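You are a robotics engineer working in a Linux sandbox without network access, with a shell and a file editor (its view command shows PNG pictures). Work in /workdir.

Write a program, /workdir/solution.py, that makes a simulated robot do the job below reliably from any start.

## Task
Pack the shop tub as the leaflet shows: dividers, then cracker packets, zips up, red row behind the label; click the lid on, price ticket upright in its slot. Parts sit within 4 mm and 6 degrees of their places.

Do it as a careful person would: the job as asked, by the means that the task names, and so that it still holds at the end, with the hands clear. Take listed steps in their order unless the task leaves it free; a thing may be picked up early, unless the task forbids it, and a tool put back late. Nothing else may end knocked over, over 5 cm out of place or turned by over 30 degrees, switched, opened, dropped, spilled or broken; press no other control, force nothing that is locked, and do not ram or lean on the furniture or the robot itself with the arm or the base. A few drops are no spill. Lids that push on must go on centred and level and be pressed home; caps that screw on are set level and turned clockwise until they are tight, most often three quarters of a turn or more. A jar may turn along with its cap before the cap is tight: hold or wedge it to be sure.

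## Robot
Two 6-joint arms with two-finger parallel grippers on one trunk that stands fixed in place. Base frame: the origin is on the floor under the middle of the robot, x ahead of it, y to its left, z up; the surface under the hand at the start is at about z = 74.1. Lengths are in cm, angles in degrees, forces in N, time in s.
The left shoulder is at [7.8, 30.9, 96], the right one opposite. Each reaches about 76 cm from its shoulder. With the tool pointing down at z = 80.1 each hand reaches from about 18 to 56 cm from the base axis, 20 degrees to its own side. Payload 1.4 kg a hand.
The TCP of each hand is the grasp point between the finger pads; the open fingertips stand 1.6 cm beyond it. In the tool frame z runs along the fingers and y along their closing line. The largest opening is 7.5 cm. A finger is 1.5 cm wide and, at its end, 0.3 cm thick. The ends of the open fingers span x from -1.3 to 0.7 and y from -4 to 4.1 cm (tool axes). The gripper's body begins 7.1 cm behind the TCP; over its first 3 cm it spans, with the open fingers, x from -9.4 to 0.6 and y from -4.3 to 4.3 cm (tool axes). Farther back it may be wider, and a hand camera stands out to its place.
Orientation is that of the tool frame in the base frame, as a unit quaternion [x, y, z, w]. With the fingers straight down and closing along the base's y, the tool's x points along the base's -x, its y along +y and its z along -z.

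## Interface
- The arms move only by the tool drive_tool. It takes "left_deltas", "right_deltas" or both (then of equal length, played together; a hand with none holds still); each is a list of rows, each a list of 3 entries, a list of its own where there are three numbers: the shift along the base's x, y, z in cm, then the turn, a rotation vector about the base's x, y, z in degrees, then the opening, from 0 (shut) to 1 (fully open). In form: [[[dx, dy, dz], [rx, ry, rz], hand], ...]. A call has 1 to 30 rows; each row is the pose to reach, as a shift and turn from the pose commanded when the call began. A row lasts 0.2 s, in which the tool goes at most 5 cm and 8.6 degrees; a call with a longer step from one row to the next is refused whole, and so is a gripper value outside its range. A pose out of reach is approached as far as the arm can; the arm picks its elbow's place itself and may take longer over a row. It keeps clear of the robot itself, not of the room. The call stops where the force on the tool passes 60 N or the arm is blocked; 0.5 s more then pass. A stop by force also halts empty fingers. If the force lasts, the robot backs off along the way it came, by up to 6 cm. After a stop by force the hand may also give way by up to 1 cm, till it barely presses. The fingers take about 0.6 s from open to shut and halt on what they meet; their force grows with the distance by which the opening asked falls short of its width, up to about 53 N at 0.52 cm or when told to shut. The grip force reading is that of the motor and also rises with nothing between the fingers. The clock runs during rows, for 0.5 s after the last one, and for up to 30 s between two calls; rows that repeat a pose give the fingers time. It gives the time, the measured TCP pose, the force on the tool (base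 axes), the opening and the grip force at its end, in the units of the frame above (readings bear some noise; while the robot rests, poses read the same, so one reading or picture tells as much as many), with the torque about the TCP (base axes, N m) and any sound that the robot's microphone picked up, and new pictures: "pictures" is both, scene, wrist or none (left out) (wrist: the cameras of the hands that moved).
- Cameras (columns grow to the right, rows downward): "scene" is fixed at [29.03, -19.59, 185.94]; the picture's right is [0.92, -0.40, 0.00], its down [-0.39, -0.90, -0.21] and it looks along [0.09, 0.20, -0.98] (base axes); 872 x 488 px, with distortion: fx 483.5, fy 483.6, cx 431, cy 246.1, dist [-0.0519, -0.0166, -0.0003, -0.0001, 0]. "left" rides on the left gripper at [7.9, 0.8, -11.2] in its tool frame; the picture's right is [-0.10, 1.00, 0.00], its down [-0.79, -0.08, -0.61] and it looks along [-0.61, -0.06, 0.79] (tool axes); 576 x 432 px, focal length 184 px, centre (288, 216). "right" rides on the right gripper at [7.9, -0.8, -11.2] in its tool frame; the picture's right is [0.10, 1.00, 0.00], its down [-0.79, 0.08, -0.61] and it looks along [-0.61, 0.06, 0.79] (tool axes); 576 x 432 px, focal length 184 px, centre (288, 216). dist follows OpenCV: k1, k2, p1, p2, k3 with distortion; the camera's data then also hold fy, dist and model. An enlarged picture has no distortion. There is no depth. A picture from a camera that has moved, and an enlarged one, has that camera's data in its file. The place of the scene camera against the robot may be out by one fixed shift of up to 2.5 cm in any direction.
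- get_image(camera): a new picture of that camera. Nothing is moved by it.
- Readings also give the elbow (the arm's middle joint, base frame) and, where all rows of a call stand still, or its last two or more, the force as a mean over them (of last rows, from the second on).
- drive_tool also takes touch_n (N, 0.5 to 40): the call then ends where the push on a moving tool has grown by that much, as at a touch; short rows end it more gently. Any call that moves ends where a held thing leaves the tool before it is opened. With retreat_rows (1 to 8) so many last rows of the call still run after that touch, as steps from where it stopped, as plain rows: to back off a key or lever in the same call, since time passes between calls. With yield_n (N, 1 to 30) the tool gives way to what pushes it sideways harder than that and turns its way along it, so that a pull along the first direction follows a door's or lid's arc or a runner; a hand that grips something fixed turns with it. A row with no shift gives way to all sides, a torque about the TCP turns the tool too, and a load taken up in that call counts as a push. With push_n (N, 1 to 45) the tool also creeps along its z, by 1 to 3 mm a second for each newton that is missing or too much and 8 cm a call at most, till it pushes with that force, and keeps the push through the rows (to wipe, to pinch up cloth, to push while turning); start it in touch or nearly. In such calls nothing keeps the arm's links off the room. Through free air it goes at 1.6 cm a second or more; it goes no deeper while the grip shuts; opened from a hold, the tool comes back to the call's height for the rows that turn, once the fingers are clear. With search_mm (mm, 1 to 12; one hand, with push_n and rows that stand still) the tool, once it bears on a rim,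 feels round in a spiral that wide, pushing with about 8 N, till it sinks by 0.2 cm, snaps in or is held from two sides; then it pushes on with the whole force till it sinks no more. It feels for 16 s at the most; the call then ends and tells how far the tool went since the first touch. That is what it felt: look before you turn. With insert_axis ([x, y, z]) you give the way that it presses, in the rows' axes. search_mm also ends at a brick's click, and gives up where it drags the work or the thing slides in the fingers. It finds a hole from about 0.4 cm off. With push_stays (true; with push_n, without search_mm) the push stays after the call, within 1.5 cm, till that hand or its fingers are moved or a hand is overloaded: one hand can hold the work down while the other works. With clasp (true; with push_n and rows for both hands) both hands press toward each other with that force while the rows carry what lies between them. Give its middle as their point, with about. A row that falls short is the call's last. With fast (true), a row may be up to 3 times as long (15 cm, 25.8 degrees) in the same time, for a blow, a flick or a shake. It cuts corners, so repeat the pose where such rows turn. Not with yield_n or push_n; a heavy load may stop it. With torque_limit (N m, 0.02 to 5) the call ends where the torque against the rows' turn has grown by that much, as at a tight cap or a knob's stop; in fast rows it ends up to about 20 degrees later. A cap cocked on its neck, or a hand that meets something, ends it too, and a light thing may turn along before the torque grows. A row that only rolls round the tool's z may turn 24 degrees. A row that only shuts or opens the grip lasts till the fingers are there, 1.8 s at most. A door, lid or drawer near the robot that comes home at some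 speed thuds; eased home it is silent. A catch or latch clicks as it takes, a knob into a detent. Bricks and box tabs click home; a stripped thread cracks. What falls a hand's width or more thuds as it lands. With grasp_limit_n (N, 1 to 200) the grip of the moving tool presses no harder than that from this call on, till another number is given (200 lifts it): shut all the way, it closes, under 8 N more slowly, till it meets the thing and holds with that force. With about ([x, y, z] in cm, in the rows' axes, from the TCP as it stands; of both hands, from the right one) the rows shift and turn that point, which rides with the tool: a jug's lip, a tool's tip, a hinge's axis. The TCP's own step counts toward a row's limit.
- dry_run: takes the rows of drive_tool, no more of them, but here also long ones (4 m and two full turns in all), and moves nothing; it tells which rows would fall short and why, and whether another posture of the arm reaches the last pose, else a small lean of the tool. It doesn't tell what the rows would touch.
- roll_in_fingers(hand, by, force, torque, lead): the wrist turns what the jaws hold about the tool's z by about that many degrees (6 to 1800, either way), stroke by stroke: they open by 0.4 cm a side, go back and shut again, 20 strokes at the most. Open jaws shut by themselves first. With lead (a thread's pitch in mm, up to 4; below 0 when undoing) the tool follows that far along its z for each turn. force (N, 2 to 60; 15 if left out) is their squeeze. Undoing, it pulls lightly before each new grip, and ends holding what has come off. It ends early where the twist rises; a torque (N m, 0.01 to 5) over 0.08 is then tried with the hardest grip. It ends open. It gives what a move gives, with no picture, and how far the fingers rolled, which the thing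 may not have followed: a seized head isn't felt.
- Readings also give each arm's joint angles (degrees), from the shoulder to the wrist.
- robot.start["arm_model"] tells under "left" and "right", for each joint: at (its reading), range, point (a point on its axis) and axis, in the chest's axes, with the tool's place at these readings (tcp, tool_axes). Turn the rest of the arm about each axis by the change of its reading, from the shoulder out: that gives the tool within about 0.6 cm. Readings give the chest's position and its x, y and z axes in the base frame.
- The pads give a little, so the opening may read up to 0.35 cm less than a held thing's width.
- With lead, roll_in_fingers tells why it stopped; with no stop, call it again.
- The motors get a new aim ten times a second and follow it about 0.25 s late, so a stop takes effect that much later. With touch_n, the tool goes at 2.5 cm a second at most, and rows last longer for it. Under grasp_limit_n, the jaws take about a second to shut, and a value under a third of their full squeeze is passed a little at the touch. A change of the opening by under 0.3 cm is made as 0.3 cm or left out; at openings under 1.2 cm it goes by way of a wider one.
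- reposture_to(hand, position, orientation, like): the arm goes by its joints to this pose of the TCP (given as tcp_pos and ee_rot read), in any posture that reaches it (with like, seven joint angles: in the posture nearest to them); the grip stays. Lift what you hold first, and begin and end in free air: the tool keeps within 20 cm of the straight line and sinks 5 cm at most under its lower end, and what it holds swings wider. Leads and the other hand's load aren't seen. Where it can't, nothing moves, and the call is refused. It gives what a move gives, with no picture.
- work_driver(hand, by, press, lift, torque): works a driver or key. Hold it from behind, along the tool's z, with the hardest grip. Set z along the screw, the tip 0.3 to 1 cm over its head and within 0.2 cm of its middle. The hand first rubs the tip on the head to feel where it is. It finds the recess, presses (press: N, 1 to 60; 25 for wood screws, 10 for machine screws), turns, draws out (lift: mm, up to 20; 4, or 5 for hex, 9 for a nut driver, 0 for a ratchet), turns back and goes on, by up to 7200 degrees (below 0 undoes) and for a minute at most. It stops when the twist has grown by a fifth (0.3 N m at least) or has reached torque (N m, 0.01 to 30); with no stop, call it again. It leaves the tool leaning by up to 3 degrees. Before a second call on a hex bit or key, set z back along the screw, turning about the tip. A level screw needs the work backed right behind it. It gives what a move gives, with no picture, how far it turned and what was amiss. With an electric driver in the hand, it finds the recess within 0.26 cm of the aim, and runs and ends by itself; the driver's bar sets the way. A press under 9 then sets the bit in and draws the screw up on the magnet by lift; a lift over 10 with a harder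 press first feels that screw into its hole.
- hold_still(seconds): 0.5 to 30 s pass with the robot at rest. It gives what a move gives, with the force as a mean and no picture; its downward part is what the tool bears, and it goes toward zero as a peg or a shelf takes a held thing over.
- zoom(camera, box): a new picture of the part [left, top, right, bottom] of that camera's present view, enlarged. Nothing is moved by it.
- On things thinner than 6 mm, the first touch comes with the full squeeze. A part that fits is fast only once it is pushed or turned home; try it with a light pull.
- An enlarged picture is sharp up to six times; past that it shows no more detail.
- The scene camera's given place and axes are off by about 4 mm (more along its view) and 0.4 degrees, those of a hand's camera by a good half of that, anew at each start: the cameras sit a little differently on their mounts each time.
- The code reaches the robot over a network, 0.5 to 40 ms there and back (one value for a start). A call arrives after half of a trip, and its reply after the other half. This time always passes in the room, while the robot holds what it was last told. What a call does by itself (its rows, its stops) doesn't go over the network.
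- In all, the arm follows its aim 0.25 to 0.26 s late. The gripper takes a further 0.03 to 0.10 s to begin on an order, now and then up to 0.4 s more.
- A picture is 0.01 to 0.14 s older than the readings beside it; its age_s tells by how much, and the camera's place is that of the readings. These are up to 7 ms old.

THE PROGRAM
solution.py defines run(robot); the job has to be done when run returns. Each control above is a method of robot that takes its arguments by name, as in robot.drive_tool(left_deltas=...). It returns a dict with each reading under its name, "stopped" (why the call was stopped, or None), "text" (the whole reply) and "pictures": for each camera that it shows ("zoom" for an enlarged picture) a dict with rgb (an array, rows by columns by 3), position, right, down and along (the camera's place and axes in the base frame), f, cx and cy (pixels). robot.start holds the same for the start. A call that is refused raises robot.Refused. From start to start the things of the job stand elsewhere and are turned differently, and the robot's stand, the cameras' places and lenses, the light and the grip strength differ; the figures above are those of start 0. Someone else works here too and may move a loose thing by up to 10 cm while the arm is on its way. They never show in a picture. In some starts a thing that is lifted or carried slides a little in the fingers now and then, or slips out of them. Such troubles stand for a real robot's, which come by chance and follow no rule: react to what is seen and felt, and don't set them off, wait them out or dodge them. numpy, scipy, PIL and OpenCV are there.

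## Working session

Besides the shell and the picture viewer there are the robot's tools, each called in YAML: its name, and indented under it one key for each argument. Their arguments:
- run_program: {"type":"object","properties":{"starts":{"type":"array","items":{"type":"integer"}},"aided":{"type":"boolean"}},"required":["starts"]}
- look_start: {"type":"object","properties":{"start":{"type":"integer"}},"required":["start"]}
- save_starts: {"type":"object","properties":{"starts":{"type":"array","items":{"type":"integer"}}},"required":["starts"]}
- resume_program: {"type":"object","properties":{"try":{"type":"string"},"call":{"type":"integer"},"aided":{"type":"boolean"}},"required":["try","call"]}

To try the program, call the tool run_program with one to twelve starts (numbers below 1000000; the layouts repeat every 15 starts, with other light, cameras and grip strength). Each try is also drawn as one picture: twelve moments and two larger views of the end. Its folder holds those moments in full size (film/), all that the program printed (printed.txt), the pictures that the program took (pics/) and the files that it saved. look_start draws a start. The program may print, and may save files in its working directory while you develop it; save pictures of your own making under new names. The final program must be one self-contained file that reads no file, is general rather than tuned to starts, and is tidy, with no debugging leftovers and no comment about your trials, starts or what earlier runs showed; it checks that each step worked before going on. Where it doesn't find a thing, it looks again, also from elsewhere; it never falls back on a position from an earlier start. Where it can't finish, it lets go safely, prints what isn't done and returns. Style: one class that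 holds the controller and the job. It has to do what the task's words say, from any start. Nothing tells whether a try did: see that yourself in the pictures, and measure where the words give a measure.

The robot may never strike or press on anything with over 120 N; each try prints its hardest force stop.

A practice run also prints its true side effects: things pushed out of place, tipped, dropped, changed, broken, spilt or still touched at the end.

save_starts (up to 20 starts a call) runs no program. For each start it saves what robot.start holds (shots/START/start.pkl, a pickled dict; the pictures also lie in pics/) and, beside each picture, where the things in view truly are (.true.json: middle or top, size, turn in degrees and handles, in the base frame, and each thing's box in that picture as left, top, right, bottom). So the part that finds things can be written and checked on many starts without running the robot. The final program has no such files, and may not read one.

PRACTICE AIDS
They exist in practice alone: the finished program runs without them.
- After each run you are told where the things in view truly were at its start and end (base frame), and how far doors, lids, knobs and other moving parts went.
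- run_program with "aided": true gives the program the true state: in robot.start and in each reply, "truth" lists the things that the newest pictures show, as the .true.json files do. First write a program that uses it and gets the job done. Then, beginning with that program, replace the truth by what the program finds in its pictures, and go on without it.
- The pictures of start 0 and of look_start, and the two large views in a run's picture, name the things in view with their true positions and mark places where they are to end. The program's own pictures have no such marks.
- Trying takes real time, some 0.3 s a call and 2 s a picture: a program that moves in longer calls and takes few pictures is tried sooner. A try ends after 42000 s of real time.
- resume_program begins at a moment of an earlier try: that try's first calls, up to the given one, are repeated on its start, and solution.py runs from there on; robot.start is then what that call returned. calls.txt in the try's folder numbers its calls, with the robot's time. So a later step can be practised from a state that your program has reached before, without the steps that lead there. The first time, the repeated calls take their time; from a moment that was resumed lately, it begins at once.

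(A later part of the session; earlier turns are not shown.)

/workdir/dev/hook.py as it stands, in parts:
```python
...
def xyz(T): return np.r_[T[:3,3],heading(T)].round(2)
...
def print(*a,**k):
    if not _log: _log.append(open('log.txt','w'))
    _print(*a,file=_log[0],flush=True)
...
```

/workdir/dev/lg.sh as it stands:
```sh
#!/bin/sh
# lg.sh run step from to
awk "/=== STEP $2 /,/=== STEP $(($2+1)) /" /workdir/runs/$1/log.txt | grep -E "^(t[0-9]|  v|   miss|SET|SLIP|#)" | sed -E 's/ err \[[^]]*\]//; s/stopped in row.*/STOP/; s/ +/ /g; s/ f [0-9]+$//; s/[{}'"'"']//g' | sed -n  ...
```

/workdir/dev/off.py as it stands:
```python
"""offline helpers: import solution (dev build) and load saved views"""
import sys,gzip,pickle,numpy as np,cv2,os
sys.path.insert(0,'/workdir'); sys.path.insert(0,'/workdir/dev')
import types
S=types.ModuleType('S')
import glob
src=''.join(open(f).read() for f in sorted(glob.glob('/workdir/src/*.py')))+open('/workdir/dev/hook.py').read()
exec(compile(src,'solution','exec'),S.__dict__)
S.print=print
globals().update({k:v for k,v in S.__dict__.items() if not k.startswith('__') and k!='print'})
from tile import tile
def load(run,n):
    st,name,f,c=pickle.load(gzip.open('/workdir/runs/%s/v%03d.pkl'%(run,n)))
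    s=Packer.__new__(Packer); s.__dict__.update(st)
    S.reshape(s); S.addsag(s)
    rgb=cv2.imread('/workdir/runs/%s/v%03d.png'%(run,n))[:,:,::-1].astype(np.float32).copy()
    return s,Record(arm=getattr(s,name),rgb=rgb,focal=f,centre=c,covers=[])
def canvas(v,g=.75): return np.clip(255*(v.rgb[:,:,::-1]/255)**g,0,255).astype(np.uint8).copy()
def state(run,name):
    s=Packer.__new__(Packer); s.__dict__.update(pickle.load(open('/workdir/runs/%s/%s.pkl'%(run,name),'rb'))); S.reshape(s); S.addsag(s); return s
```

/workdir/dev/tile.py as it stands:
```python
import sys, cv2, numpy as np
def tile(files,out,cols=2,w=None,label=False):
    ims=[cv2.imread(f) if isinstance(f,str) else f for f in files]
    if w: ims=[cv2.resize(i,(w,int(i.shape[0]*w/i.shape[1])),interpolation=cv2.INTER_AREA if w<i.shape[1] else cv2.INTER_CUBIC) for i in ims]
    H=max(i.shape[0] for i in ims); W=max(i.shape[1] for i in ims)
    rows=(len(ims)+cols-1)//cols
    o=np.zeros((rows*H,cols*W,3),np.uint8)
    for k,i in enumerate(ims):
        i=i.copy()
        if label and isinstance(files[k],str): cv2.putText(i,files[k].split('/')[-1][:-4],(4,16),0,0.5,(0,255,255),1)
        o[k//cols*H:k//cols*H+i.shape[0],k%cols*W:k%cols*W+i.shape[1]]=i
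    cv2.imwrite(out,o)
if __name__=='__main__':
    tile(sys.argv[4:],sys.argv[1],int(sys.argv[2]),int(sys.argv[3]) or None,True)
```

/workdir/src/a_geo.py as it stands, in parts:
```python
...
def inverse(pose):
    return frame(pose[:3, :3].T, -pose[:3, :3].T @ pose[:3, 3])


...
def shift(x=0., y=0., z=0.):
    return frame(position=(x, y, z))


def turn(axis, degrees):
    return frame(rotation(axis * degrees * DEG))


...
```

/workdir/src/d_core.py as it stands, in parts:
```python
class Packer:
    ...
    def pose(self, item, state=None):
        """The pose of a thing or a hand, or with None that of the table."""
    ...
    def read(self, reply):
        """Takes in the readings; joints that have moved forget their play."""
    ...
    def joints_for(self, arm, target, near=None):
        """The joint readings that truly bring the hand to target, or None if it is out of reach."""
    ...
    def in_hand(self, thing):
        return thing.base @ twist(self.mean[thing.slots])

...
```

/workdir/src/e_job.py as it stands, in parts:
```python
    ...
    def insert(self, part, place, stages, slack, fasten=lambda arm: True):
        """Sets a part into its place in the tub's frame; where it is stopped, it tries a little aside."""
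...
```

```bash
cd /workdir && cat > /tmp/q.py <<'EOF'
import sys,re; sys.path.insert(0,'/workdir/dev')
from off import *
for d in sorted(glob.glob('/workdir/runs/068_*')):
    run=d.split('/')[-1]; ns=re.findall(r'  v(\d+) l \w+ ticket',open(d+'/log.txt').read())
    if not ns: continue
    s,v=load(run,int(ns[0])); t=s.ticket; a=t.parent; H=s.pose(a)
    out=[]
    for lean in (0,8,-8):
        j=s.joints_for(a,s.pose(t)@shift(z=-.45)@turn(V,lean)@inverse(s.in_hand(t))); out.append(None if j is None else j.round(0))
    print(run[-3:],xyz(s.pose(s.tub)),'grasp x',t.grasp[:3,0].round(2),'hand z',H[:3,2].round(2),*out)
print(a.limits.T)
s,v=load('068_start145',242); print(s.left.joints,(inverse(s.pose(s.rack))@s.pose(s.left)).round(2))
EOF
python3 /tmp/q.py | sed -E 's/ +/ /g'
```

```text
138 [ 34. -0.61 73.76 -90.36] grasp x [ 0.97 -0. -0.26] hand z [-0.01 -0.26 -0.97] [ 48. 28. 83. 58. 81. -38.] [ 45. 22. 93. 49. 75. -40.] [ 51. 36. 72. 68. 86. -36.]
139 [ 37.29 -2.08 74.1 -89.01] grasp x [-0.97 0. -0.26] hand z [ 0. -0.26 -0.97] [ 45. 38. 67. 62. 79. -47.] [ 47. 47. 52. 74. 85. -45.] [ 42. 31. 79. 52. 73. -48.]
141 [ 36.12 -2.11 74.06 -95.19] grasp x [-0.97 0. -0.26] hand z [-0.03 -0.25 -0.97] [ 49. 32. 73. 61. 82. -47.] [ 51. 40. 60. 71. 88. -45.] [ 45. 26. 84. 51. 75. -48.]
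142 [ 36.88 0.19 74.04 -88.67] grasp x [-0.97 0. -0.26] hand z [ 0.01 -0.26 -0.97] [ 45. 32. 78. 57. 82. -44.] [ 48. 40. 66. 67. 88. -42.] [ 42. 26. 89. 47. 76. -45.]
143 [ 36.97 -1.84 74.09 -90.54] grasp x [ 0.97 -0. -0.26] hand z [-0.01 -0.25 -0.97] [ 46. 36. 71. 62. 82. -46.] [ 43. 29. 82. 52. 76. -47.] [ 49. 44. 57. 73. 88. -44.]
144 [ 37.28 -1.62 73.98 -89.65] grasp x [-0.97 0. -0.26] hand z [-0. -0.26 -0.97] [ 46. 35. 73. 62. 81. -41.] [ 49. 43. 59. 73. 86. -39.] [ 43. 28. 84. 52. 75. -42.]
150 [ 37.18 -1.61 74.06 -89.43] grasp x [ 0.97 -0. -0.26] hand z [-0. -0.26 -0.97] [ 43. 40. 66. 63. 78. -48.] [ 40. 33. 78. 53. 72. -50.] [ 46. 48. 51. 75. 84. -47.]
151 [ 37.33 -1.67 74.03 -90.83] grasp x [-0.97 0. -0.26] hand z [ 0. -0.26 -0.97] [ 44. 40. 65. 63. 76. -49.] [ 46. 49. 50. 75. 82. -47.] [ 41. 33. 77. 53. 70. -51.]
153 [ 35.25 0.98 73.95 -90.49] grasp x [ 0.97 -0. -0.26] hand z [-0.01 -0.27 -0.96] [ 45. 28. 84. 58. 80. -41.] [ 42. 22. 93. 50. 74. -43.] [ 48. 35. 73. 67. 86. -39.]
156 [ 37.18 -1.31 74. -90.63] grasp x [-0.97 0. -0.26] hand z [-0.01 -0.26 -0.97] [ 48. 34. 72. 59. 82. -43.] [ 50. 42. 58. 70. 88. -41.] [ 45. 27. 83. 49. 76. -44.]
160 [ 37.06 -2.35 73.98 -90.57] grasp x [-0.97 0. -0.26] hand z [-0. -0.26 -0.97] [ 41. 45. 56. 74. 75. -46.] None [ 38. 38. 69. 63. 68. -48.]
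[[-145. -85. 30. -85. 5. -115.]
 [ 170. 115. 172. 85. 175. 115.]]
[ -6.1 58.6 41.5 81.9 70.6 -81.2] [[-0.96 -0. 0.26 -0.12]
 [-0. 1. 0. 5.1 ]
 [-0.26 0. -0.96 12.15]
 [ 0. 0. 0. 1. ]]
```

```bash
cd /workdir && sh dev/lg.sh 068_start160 9 | grep -vE "track (tray|rack|tub)|JOLT (tray|rack|tub)" | cut -c1-120 | grep -E "^t(69|70[0-6]|84|85)"; sh dev/lg.sh 068_start141 9 | grep -vE "track (tray|rack|tub)|JOLT (tray|rack|tub)" | cut -c1-120 | awk '/safest/{f=1} f' | head -14; sh dev/lg.sh 068_start160 9 | grep -E "v1[5-7]. r \w+ red" | cut -c1-100; python3 dev/tile.py /tmp/t.png 3 420 runs/068_start141/o1{33,37,39}.jpg runs/068_start160/o1{51,68,70}.jpg
```

```text
t694.6 r [ 52.42 -13.68 82.32] w 0.0 F [-2.6 -2.2 0.3] touch_n: 10 
t697.2 r [ 52.5 -13.7 80.34] w 0.0 F [-3.5 -1. 0. ] touch_n: 10 
t698.3 r [ 52.64 -13.53 78.19] w 0.0 F [0.2 0.2 0.8] 
t700.5 r [ 52.7 -13.52 77.73] w 0.0 F [-0.4 -0.3 2.5] push_n: 3 
t703.2 r [ 48.17 -15.48 76.65] w 0.0 F [ 1.1 0.9 -0.4] push_n: 3 
t704.1 r [ 48.18 -15.48 77.58] w 0.0 F [0.1 0.5 0. ] 
t705.9 r [ 48.32 -15.59 84.64] w 0.0 F [-0.5 0. 0.3] 
t843.7 r [ 50.55 -13.21 79.66] w 6.36 F [-0.5 -0.1 0.2] touch_n: 10 
t846.4 r [ 51.14 -12.98 77.67] w 6.36 F [-0.8 0.4 -0.1] touch_n: 10 
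t848.5 r [ 51.75 -13.15 75.87] w 6.36 F [-1.4 -0.2 4. ] touch_n: 8 
t850.4 r [ 51.71 -13.24 75.89] w 4.86 F [-0.2 -0.9 4.6] grasp_limit_n: 4 
t852.6 r [ 51.85 -13.22 86.73] w 4.85 F [1.4 1.5 0.7] 
t858.6 r [43.32 -0.45 97.87] w 4.85 F [ 1. 0.5 -0.5] 
# safest risk 3.2 (right, cost 1.47 op 1.1, array([0. , 0. , 9.5]), z, array([ 0.6 , 0.04, -0.8 ])) 8s
# make_room False
t643.6 r [ 54.81 -27.47 93.53] w 1.16 F [ 0.7 0.4 -0.5] 
 v137 r track red packet ok sc 0.93 n 56 sur 0.1 d [-0.04 -0. 0.02 0.29 -0.02 -0.08]
t648.4 r [ 54.85 -27.52 86.7 ] w 1.16 F [ 0.7 -0.2 -0.2] touch_n: 10 
 v138 r track red packet ok sc 0.86 n 48 sur 0.3 d [ 0.01 0.02 0.01 -0.13 0.1 0.06]
t651.3 r [ 55.97 -27.5 84.85] w 1.16 F [-1.1 -0.1 0.8] touch_n: 10 
 v139 r track red packet ok sc 0.72 n 35 sur 0.1 d [ 0.01 0.03 -0.01 -0.01 0.05 -0.02]
t653.2 r [ 57.15 -27.35 83.38] w 1.16 F [-1.8 -0.5 -0.1] touch_n: 8 
t654.5 r [ 57.15 -27.14 83.33] w 0.23 F [0.2 0.2 2.6] grasp_limit_n: 12 
t656.7 r [ 57.21 -27.24 94.17] w 0.11 F [-0.1 0.3 -1.9] 
t660.6 l [ 14.94 11.93 104.08] w 1.2 F [ 0.7 -0.5 0. ] 
t664.4 r [32.27 4.69 94.58] w 0.11 F [0.7 0.1 0. ] 
 v140 l track red packet ok sc 0.80 n 57 sur 1.6 d [ 0.5 0.12 0.04 0.97 -0.78 -0.59]
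 v150 r JOLT red packet ok sc 1.00 n 89 sur 0.4 d [-0.11 0.06 -0.12 0.58 -0.25 1.3 ]
 v151 r track red packet ok sc 0.99 n 69 sur 0.9 d [-0.04 0.07 -0.18 -0.24 0.04 -0.03]
 v168 r track red packet ok sc 0.90 n 81 sur 0.2 d [-0.06 0.06 -0.01 0.01 -0.17 0.06]
 v169 r track red packet ok sc 0.88 n 79 sur 0.8 d [-0.05 0.04 -0.08 0.11 0.14 0.13]
 v170 r track red packet ok sc 0.78 n 70 sur 0.3 d [ 0.04 -0.04 -0.06 0.03 -0.05 -0.06]
 v171 r JOLT red packet ok sc 0.75 n 50 sur 1.0 d [-0.03 0.29 -0.38 -1.05 -0.08 0.58]
 v173 r track red packet ok sc 0.75 n 50 sur 0.1 d [-0. 0.01 -0.01 -0.05 -0.02 -0.08]
 v175 r track red packet ok sc 0.74 n 50 sur 1.0 d [-0.03 -0.12 -0.2 -0.33 0.08 0.01]
 v177 r track red packet ok sc 0.61 n 36 sur 0.6 d [-0.24 0.25 -0.12 1.84 0.99 0.11]
 v178 r track red packet ok sc 0.66 n 39 sur 0.2 d [-0.04 -0.02 -0.03 0.06 0.21 -0.09]
```

View /tmp/t.png

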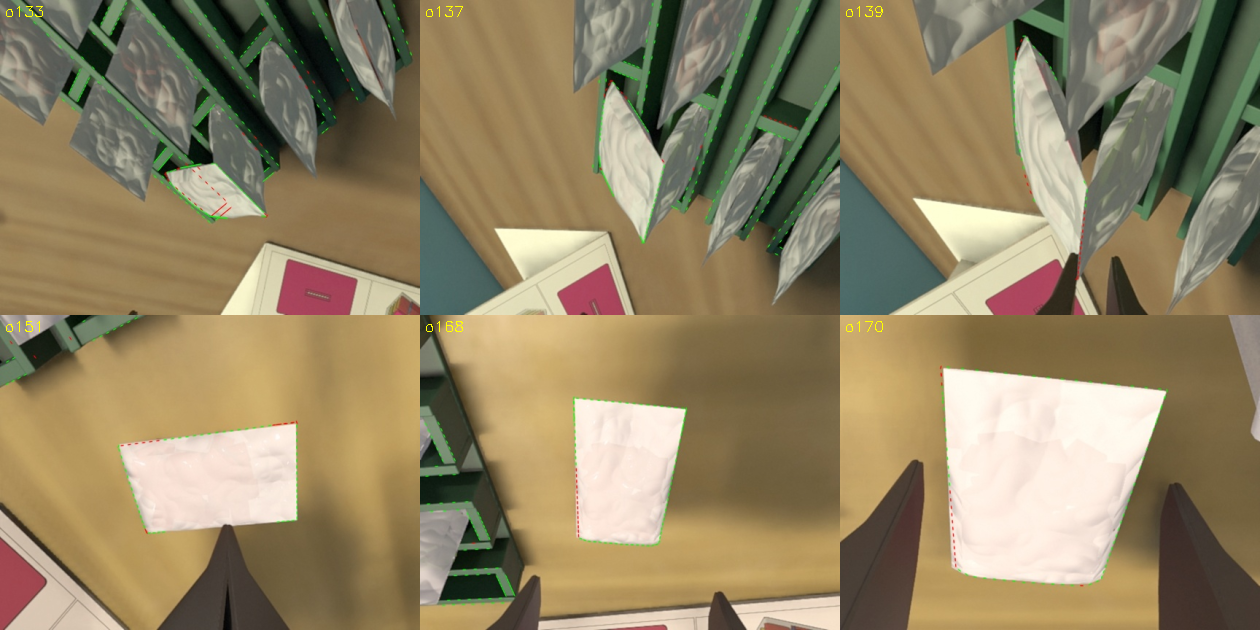

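```bash
cd /workdir && ls && wc -l src/* && cat build.sh && du -sh runs && cat src/a_geo.py src/b_shapes.py
```

```text
build.sh
dev
pics
runs
shots
solution.py
src
src_bak10
src_bak11
src_bak12
start0
   145 src/a_geo.py
   171 src/b_shapes.py
   305 src/c_vision.py
   451 src/d_core.py
   844 src/e_job.py
    16 src/z_end.py
  1932 total
#!/bin/sh
# ./build.sh        -> final program;  ./build.sh dev/e1.py -> with dev hooks
cd /workdir
if [ -n "$1" ]; then cat src/*.py dev/hook.py "$1" > solution.py; else cat src/*.py > solution.py; fi
python3 -m pyflakes solution.py 2>/dev/null | head; python3 -c "import ast;ast.parse(open('solution.py').read())"
5.3G	runs
"""Packs the shop tub: dividers, cracker packets, lid and price ticket.

Every thing is an edge model that is fitted to the hand cameras' pictures. One Kalman filter holds
the places of the things together with the arms' hidden errors, so each look also calibrates the
arm that took it. Lengths are in cm at the things' nominal size; their common scale is estimated.
"""
from contextlib import suppress
from functools import partial
from itertools import product
from types import SimpleNamespace as Record

import cv2
import numpy as np
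from scipy.ndimage import gaussian_filter, gaussian_filter1d, map_coordinates
from scipy.optimize import linear_sum_assignment
from scipy.spatial import ConvexHull
from scipy.spatial.distance import cdist
from scipy.spatial.transform import Rotation

U, V, W = np.eye(3)
ZERO = np.zeros(3)
DEG = np.pi / 180
ORIGIN = np.array([45., 0., 74.])
JOINTS, BENT = [0, 1, 3, 4, 5, 6], 55
OPEN, EMPTY, TIP, TIP_CORNERS = 7.5, .025, 1.6, np.array([-1.3, .7])
SWING = np.arange(-42, 43, 6)
SIDE_POST, FRONT_POST = (28, 25, 106, -34, 42), (15, 12, 104, -70, 30)


# ---------------------------------------------------------------- geometry

def frame(rotation=np.eye(3), position=ZERO):
    pose = np.eye(4)
    pose[:3, :3], pose[:3, 3] = rotation, position
    return pose


def inverse(pose):
    return frame(pose[:3, :3].T, -pose[:3, :3].T @ pose[:3, 3])


def rotation(vector):
    return cv2.Rodrigues(np.asarray(vector, float))[0]


def turn_vector(matrix):
    sine = (matrix - matrix.T)[[2, 0, 1], [1, 2, 0]] / 2
    if np.trace(matrix) < 2.9:
        return cv2.Rodrigues(np.ascontiguousarray(matrix))[0].ravel()
    return sine * (1 + sine @ sine / 6)


def twist(six):
    return frame(rotation(six[3:]), six[:3])


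def untwist(pose):
    return np.r_[pose[:3, 3], turn_vector(pose[:3, :3])]


def shift(x=0., y=0., z=0.):
    return frame(position=(x, y, z))


def turn(axis, degrees):
    return frame(rotation(axis * degrees * DEG))


def apply(pose, points):
    return np.asarray(points, float) @ pose[:3, :3].T + pose[:3, 3]


def heading(pose):
    return np.arctan2(pose[1, 0], pose[0, 0]) / DEG


def blend(start, end, part):
    six = untwist(inverse(start) @ end)
    return start @ twist(six * part)


def from_quaternion(q):
    q = np.array(q, float) / np.linalg.norm(q)
    sine = np.linalg.norm(q[:3])
    return rotation(q[:3] / max(sine, 1e-9) * 2 * np.arctan2(sine, q[3]))


def tool(yaw=0., pitch=0., roll=0.):
    """Fingers down, camera behind; pitch leans them away from the camera, roll to its left."""
    return turn(W, yaw) @ turn(U, roll) @ turn(V, -pitch) @ frame(np.diag([-1., 1., -1.]))


def sigmas(length, angle):
    return np.r_[np.broadcast_to(length, 3), np.broadcast_to(angle, 3) * DEG]


def stage(rise, length, angle, aside=0., lean=0.):
    """A halt on a part's way down to its place, and how near to it the part has to come."""
    return Record(offset=shift(aside, 0, rise) @ turn(V, lean), tolerance=sigmas(length, angle))


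def on_table(x=0., y=0.):
    return shift(x, y, ORIGIN[2])


def box_points(box, spacing=2.5):
    """A lattice over a box that is given as three (low, high) pairs."""
    axes = [np.linspace(low, high, 2 + int((high - low) / spacing)) for low, high in box]
    return np.stack(np.meshgrid(*axes), -1).reshape(-1, 3)


def forward(chain, joints, jacobian=False):
    pose, axes, points = np.eye(4), [], []
    for axis, point, angle in zip(chain.axes, chain.points, (joints - chain.zero) * DEG):
        axes.append(pose[:3, :3] @ axis)
        points.append(pose[:3, :3] @ point + pose[:3, 3])
        about = rotation(axis * angle)
        pose = pose @ frame(about, point - about @ point)
    pose = pose @ chain.tool
    if not jacobian:
        return pose
    return pose, np.vstack([np.cross(axes, pose[:3, 3] - points).T, np.transpose(axes)])


def stretch(joints):
    """How far the wrist is out beyond its usual reach, from 0 to about 1."""
    return max(np.sin(np.cumsum(joints[1:3]) * DEG).mean() - .78, 0) / .16


def solve_joints(chain, target, joints, limits):
    """The joints nearest to the target pose, and the miss in cm."""
    weight = np.array([1, 1, 1, 20, 20, 20.])
    for _ in range(40):
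        pose, jacobian = forward(chain, joints, True)
        miss = weight * np.r_[target[:3, 3] - pose[:3, 3], turn_vector(target[:3, :3] @ pose[:3, :3].T)]
        if np.linalg.norm(miss) < .003:
            break
        jacobian = jacobian * weight[:, None]
        step = np.linalg.solve(jacobian.T @ jacobian + .3 * np.eye(6), jacobian.T @ miss) / DEG
        moved = np.clip(joints + step * min(1, 25 / np.abs(step).max()), *limits.T)
        if np.abs(moved - joints).max() < .002:
            break
        joints = moved
    return joints, np.linalg.norm(miss)


# ---------------------------------------------------------------- edge models
# A thing's axes: u along its length, v across (the tub's label faces -v), w up from its foot.

# A tint mixes red, green, blue, and the least and the greatest of the three. Some have two mixes, for
# different grounds: the one that shows the stronger edge counts.
TINTS = {'green': [(-1, 1, 0, 0, 0)], 'blue': [(-1, 0, 1, 0, 0)], 'red': [(1, -1, 0, 0, 0)],
         'yellow': [(.7, .5, -1, 0, 0), (.4, .4, -1.5, 0, 0)], 'pale': [(-.2, .2, 1, 0, 0), (0, 0, 0, 1.2, -1.2)],
         'bright': [(.33, .34, .33, 0, 0)], 'pink': [(.7, -1.3, .6, 0, 0)], 'grey': [(0, 0, 0, 1.3, -1)],
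         'scarlet': [(.6, -1, 0, 0, 0), (.4, 0, -1, 0, 0)], 'white': [(0, 0, 0, 1.3, -.9), (0, 0, 0, 1.5, -1.5)]}
TINT_MIX = np.array([(mixes[0], mixes[-1]) for mixes in TINTS.values()], np.float32)
POINT, ALONG, FACE, OTHER = (slice(k, k + 3) for k in (0, 3, 6, 9))
TINT, BAR, WEIGHT, RADIUS, ROUGH = range(12, 17)

TUB = Record(length=9.44, width=5.98, height=9.64, floor=.32, groove=3.02, row=2.91, cell=6.17)
PLATE = Record(long=9.085, short=5.615, height=5.3, half=.1)
PACKET = Record(width=2.7, half=1.01, height=8.48,
                skin=[(2.76, .03, 8.38), (2.63, .03, -.16), (2.08, .41, -.05), (0, .48, -.04), (2.17, .72, 1.15),
                      (2.06, .84, 4.49), (0, .96, 1.37), (0, 1., 5.12), (1.63, .99, 3.4)])
SKIN = ConvexHull([(end * u, side * v, w) for u, v, w in PACKET.skin for end in (-1, 1) for side in (-1, 1)])
TRAY = Record(pitch=6.85, row=4.81, foot=.585, height=3.44)
RACK = Record(pitch=2.5, foot=.585, height=1.73, length=4.13)
TICKET = Record(width=2.92, height=4.83, band=3.87)
LID = Record(length=9.86, width=6.35, height=.9, ridge=3.53, half=.77, top=2.9, seat=9.15, floor=1.7)
NEAR_SITE = on_table(34, 0) @ turn(W, -90)
COLOURS = {'red': (.07, .0), 'orange': (.05, -.04), 'green': (-.03, -.05), 'white': (0, 0)}


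def edge(start, end, face, tint, other=ZERO, bar=0., weight=1., radius=0., rough=.05, step=.5):
    """Samples of an edge whose tint falls toward face; with other, only where it is an outline."""
    start, end = np.array(start, float), np.array(end, float)
    length = np.linalg.norm(end - start)
    count = max(1, round(length / step))
    points = start + (end - start) * ((np.arange(count) + .5) / count)[:, None]
    rest = np.r_[(end - start) / length, face, other, list(TINTS).index(tint), bar, weight, radius, rough]
    return np.c_[points, np.tile(rest, (count, 1))]


def model(edges=(), blocks=(), convex=False, panes=()):
    """Edge samples, blocks (u0, u1, v0, v1, w0, w1) that hide what lies behind, and panes that do not."""
    blocks, panes = (np.sort(np.array(boxes, float).reshape(-1, 3, 2), axis=2) for boxes in (blocks, panes))
    return Record(edges=np.vstack([np.zeros((0, 17)), *edges]), blocks=blocks, inner=blocks[:0] if convex else blocks,
                  solids=np.vstack([blocks, panes]))


def placed(shape, pose, panes=()):
    edges = shape.edges.copy()
    edges[:, POINT] = apply(pose, edges[:, POINT])
    for part in (ALONG, FACE, OTHER):
        edges[:, part] = edges[:, part] @ pose[:3, :3].T
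    return model([edges], apply(pose, shape.blocks.transpose(0, 2, 1)).transpose(0, 2, 1), not len(shape.inner), panes)


def joined(*shapes):
    return model([shape.edges for shape in shapes], np.vstack([shape.blocks for shape in shapes]))


def plate_model(length, height, tint, tops, bottoms, notches=(), upright=True):
    """Of an upright plate the top shows as a lit bar; else it is an outline like the other sides."""
    half, edges = PLATE.half, []
    for side in (-1, 1):
        v = side * half
        edges += [edge((a, 0, height), (b, 0, height), side * V, tint, radius=.085) if upright
                  else edge((a, v, height), (b, v, height), W, tint, side * V) for a, b in tops]
        edges += [edge((a, v, 0), (b, v, 0), -W, tint, side * V, weight=.6) for a, b in bottoms]
        for end in (-1, 1):
            edges.append(edge((end * length, v, .5), (end * length, v, height - .5), end * U, tint, side * V, step=.3))
            edges += [edge((u - end * .15, v, low), (u - end * .15, v, high), end * U, tint, side * V, weight=.5)
                      for u, low, high in notches]
    return model(edges, [(-length, length, -half, half, 0, height)])


def long_model(upright=True):
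    return plate_model(PLATE.long, PLATE.height, 'yellow', [(-8.7, 8.7)], [(-8.6, -3.6), (-2.4, 2.4), (3.6, 8.6)],
                       [(u, .5, 2.5) for u in (-TUB.groove, TUB.groove)], upright)


def short_model(upright=True):
    return plate_model(PLATE.short, PLATE.height, 'blue', [(-5.3, -3.4), (-2.4, -.5), (.5, 2.4), (3.4, 5.3)],
                       [(-5.2, 5.2)], [(u, 2.9, 4.8) for u in (-TUB.row, 0, TUB.row)], upright)


def ticket_model(upright=True):
    """Where it lies anyhow, its red band and its price tell which way up it is."""
    width, height, band = TICKET.width, TICKET.height, TICKET.band
    card = plate_model(width, height, 'pale', [(-2.7, 2.7)], [(-2.7, 2.7)])
    edges = [plate_model(width, band, 'white', [], [(-2.7, 2.7)]).edges]
    lines = (2.7, height, W, 'scarlet'), (2.7, band, W, 'white'), (2.1, 3.36, -W, 'bright'), (2.1, 1.7, W, 'bright')
    edges += [edge((-u, v, w), (u, v, w), face, tint, rough=.08)
              for v in (-PLATE.half, PLATE.half) for u, w, face, tint in lines]
    return card if upright else model(edges, card.blocks)


def rack_model():
    edges, blocks = [], []
    for slot in range(-3, 3):
        for side in (-1, 1):
            near, far = (slot * RACK.pitch + side * v for v in (.165, .853))
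            blocks.append((-RACK.length, RACK.length, near, far, 0, RACK.height))
            edges += [edge((-3.8, v, RACK.height), (3.8, v, RACK.height), face, 'bright', weight=.3, step=.9)
                      for v, face in ((near, -side * V), (far, side * V))]
    return model(edges, blocks)


def tray_model():
    length, outer, inner, top, edges, blocks = 10.42, 1.617, 1.139, TRAY.height, [], []
    for row in range(4):
        v = (row - 1.5) * TRAY.row
        for side in (-1, 1):
            edges.append(edge((-length, v + side * outer, top), (length, v + side * outer, top), side * V, 'green',
                              step=.7))
            edges += [edge((u - 2.9, v + side * inner, top), (u + 2.9, v + side * inner, top), -side * V, 'green',
                           step=.7) for u in (-TRAY.pitch, 0, TRAY.pitch)]
            edges += [edge((side * u, v - 1, top), (side * u, v + 1, top), side * face, 'green', step=.3)
                      for u, face in ((3.08, -U), (3.70, U), (9.82, -U), (length, U))]
            blocks += [(-length, length, v + side * inner, v + side * outer, 0, top),
                       (side * 9.82, side * length, v - outer, v + outer, 0, top)]
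    return model(edges, blocks, panes=[(-length, length, -8.85, 8.85, 0, top)])


def packet_model():
    """A pillow: wherever its skin turns away from the eye, it shows greyer than what lies behind."""
    width, half, height = PACKET.width, PACKET.half, PACKET.height
    edges = []
    for face, corners in enumerate(SKIN.simplices):
        for k, other in enumerate(SKIN.neighbors[face]):
            normals, (start, end) = SKIN.equations[[face, other], :3], SKIN.points[np.delete(corners, k)]
            over_hollow = abs(start[1] - end[1]) > .1 and max(start[2], end[2]) > 7
            if face < other and normals[0] @ normals[1] < .999 and not over_hollow:
                edges.append(edge(start, end, normals[0], 'grey', normals[1], rough=.09, step=.35))
    edges += [edge((u, 0, 7.2), (u, 0, 8.3), np.sign(u) * U, 'grey', np.sign(v) * V, rough=.09, step=.3)
              for u, v, _ in SKIN.points[:4]]
    return model(edges, [(-2.2, 2.2, -half, half, 0, 6.4), (-width, width, -.4, .4, 0, height)], True)


def tub_model():
    length, width, edges, walls = 9.33, 5.845, [], []
    for side in (-1, 1):
        for w, weight in ((9.546, 1.), (.15, .5)):
            edges.append(edge((-9, side * width, w), (9, side * width, w), V, 'pale', bar=.2, weight=weight))
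            edges.append(edge((side * length, -5.5, w), (side * length, 5.5, w), U, 'pale', bar=.2, weight=weight))
        edges.append(edge((side * 4.18, -6, 1.2), (side * 4.18, -6, 3.5), side * U, 'red', step=.3))
        edges.append(edge((-3.9, -6, 2.35 + side * 1.45), (3.9, -6, 2.35 + side * 1.45), side * W, 'red'))
        walls += [(-length, length, side * width - .12, side * width + .12, 0, TUB.height),
                  (side * length - .12, side * length + .12, -width, width, 0, TUB.height)]
    floor = -length, length, -width, width, 0, TUB.floor
    return model(edges, [(-4.1, 4.1, -5.97, -5.87, 1., 3.7)], panes=[floor, *walls])


def lid_model():
    radius, edges = .35, []
    length, width = LID.length - radius, LID.width - radius
    for side in (-1, 1):
        for w, face in ((LID.height - radius, W), (radius, -W)):
            edges.append(edge((-9, side * width, w), (9, side * width, w), side * V, 'pink', face, radius=radius))
            edges.append(edge((side * length, -5.6, w), (side * length, 5.6, w), side * U, 'pink', face, radius=radius))
    return model(edges, [(-LID.length, LID.length, -LID.width, LID.width, 0, LID.height),
                         (-LID.ridge, LID.ridge, -LID.half, LID.half, LID.height, LID.top)], True)


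def hand_model(opening):
    levels = [(1.7, .4, -1.6, .45), (.4, -.9, -2.7, .7), (-.9, -2.4, -3.9, 1.25), (-2.4, -4, -5.2, 1.8),
              (-4, -5.6, -6.5, 2.4)]
    blocks = [(back, .75, side * (opening / 2 - .05), side * (opening / 2 + thick), low, high)
              for low, high, back, thick in levels for side in (-1, 1)]
    return model([], blocks + [(-9.4, .8, -5.5, 5.5, -20, -5.6)])


def hand_points(opening, spacing=2.5):
    boxes = [*hand_model(opening).blocks[:-1], ((-9.4, .8), (-5, 5), (-12, -7)), ((5.5, 10), (-3, 3), (-14, -9.9))]
    return np.vstack([box_points(box, spacing) for box in boxes])
```

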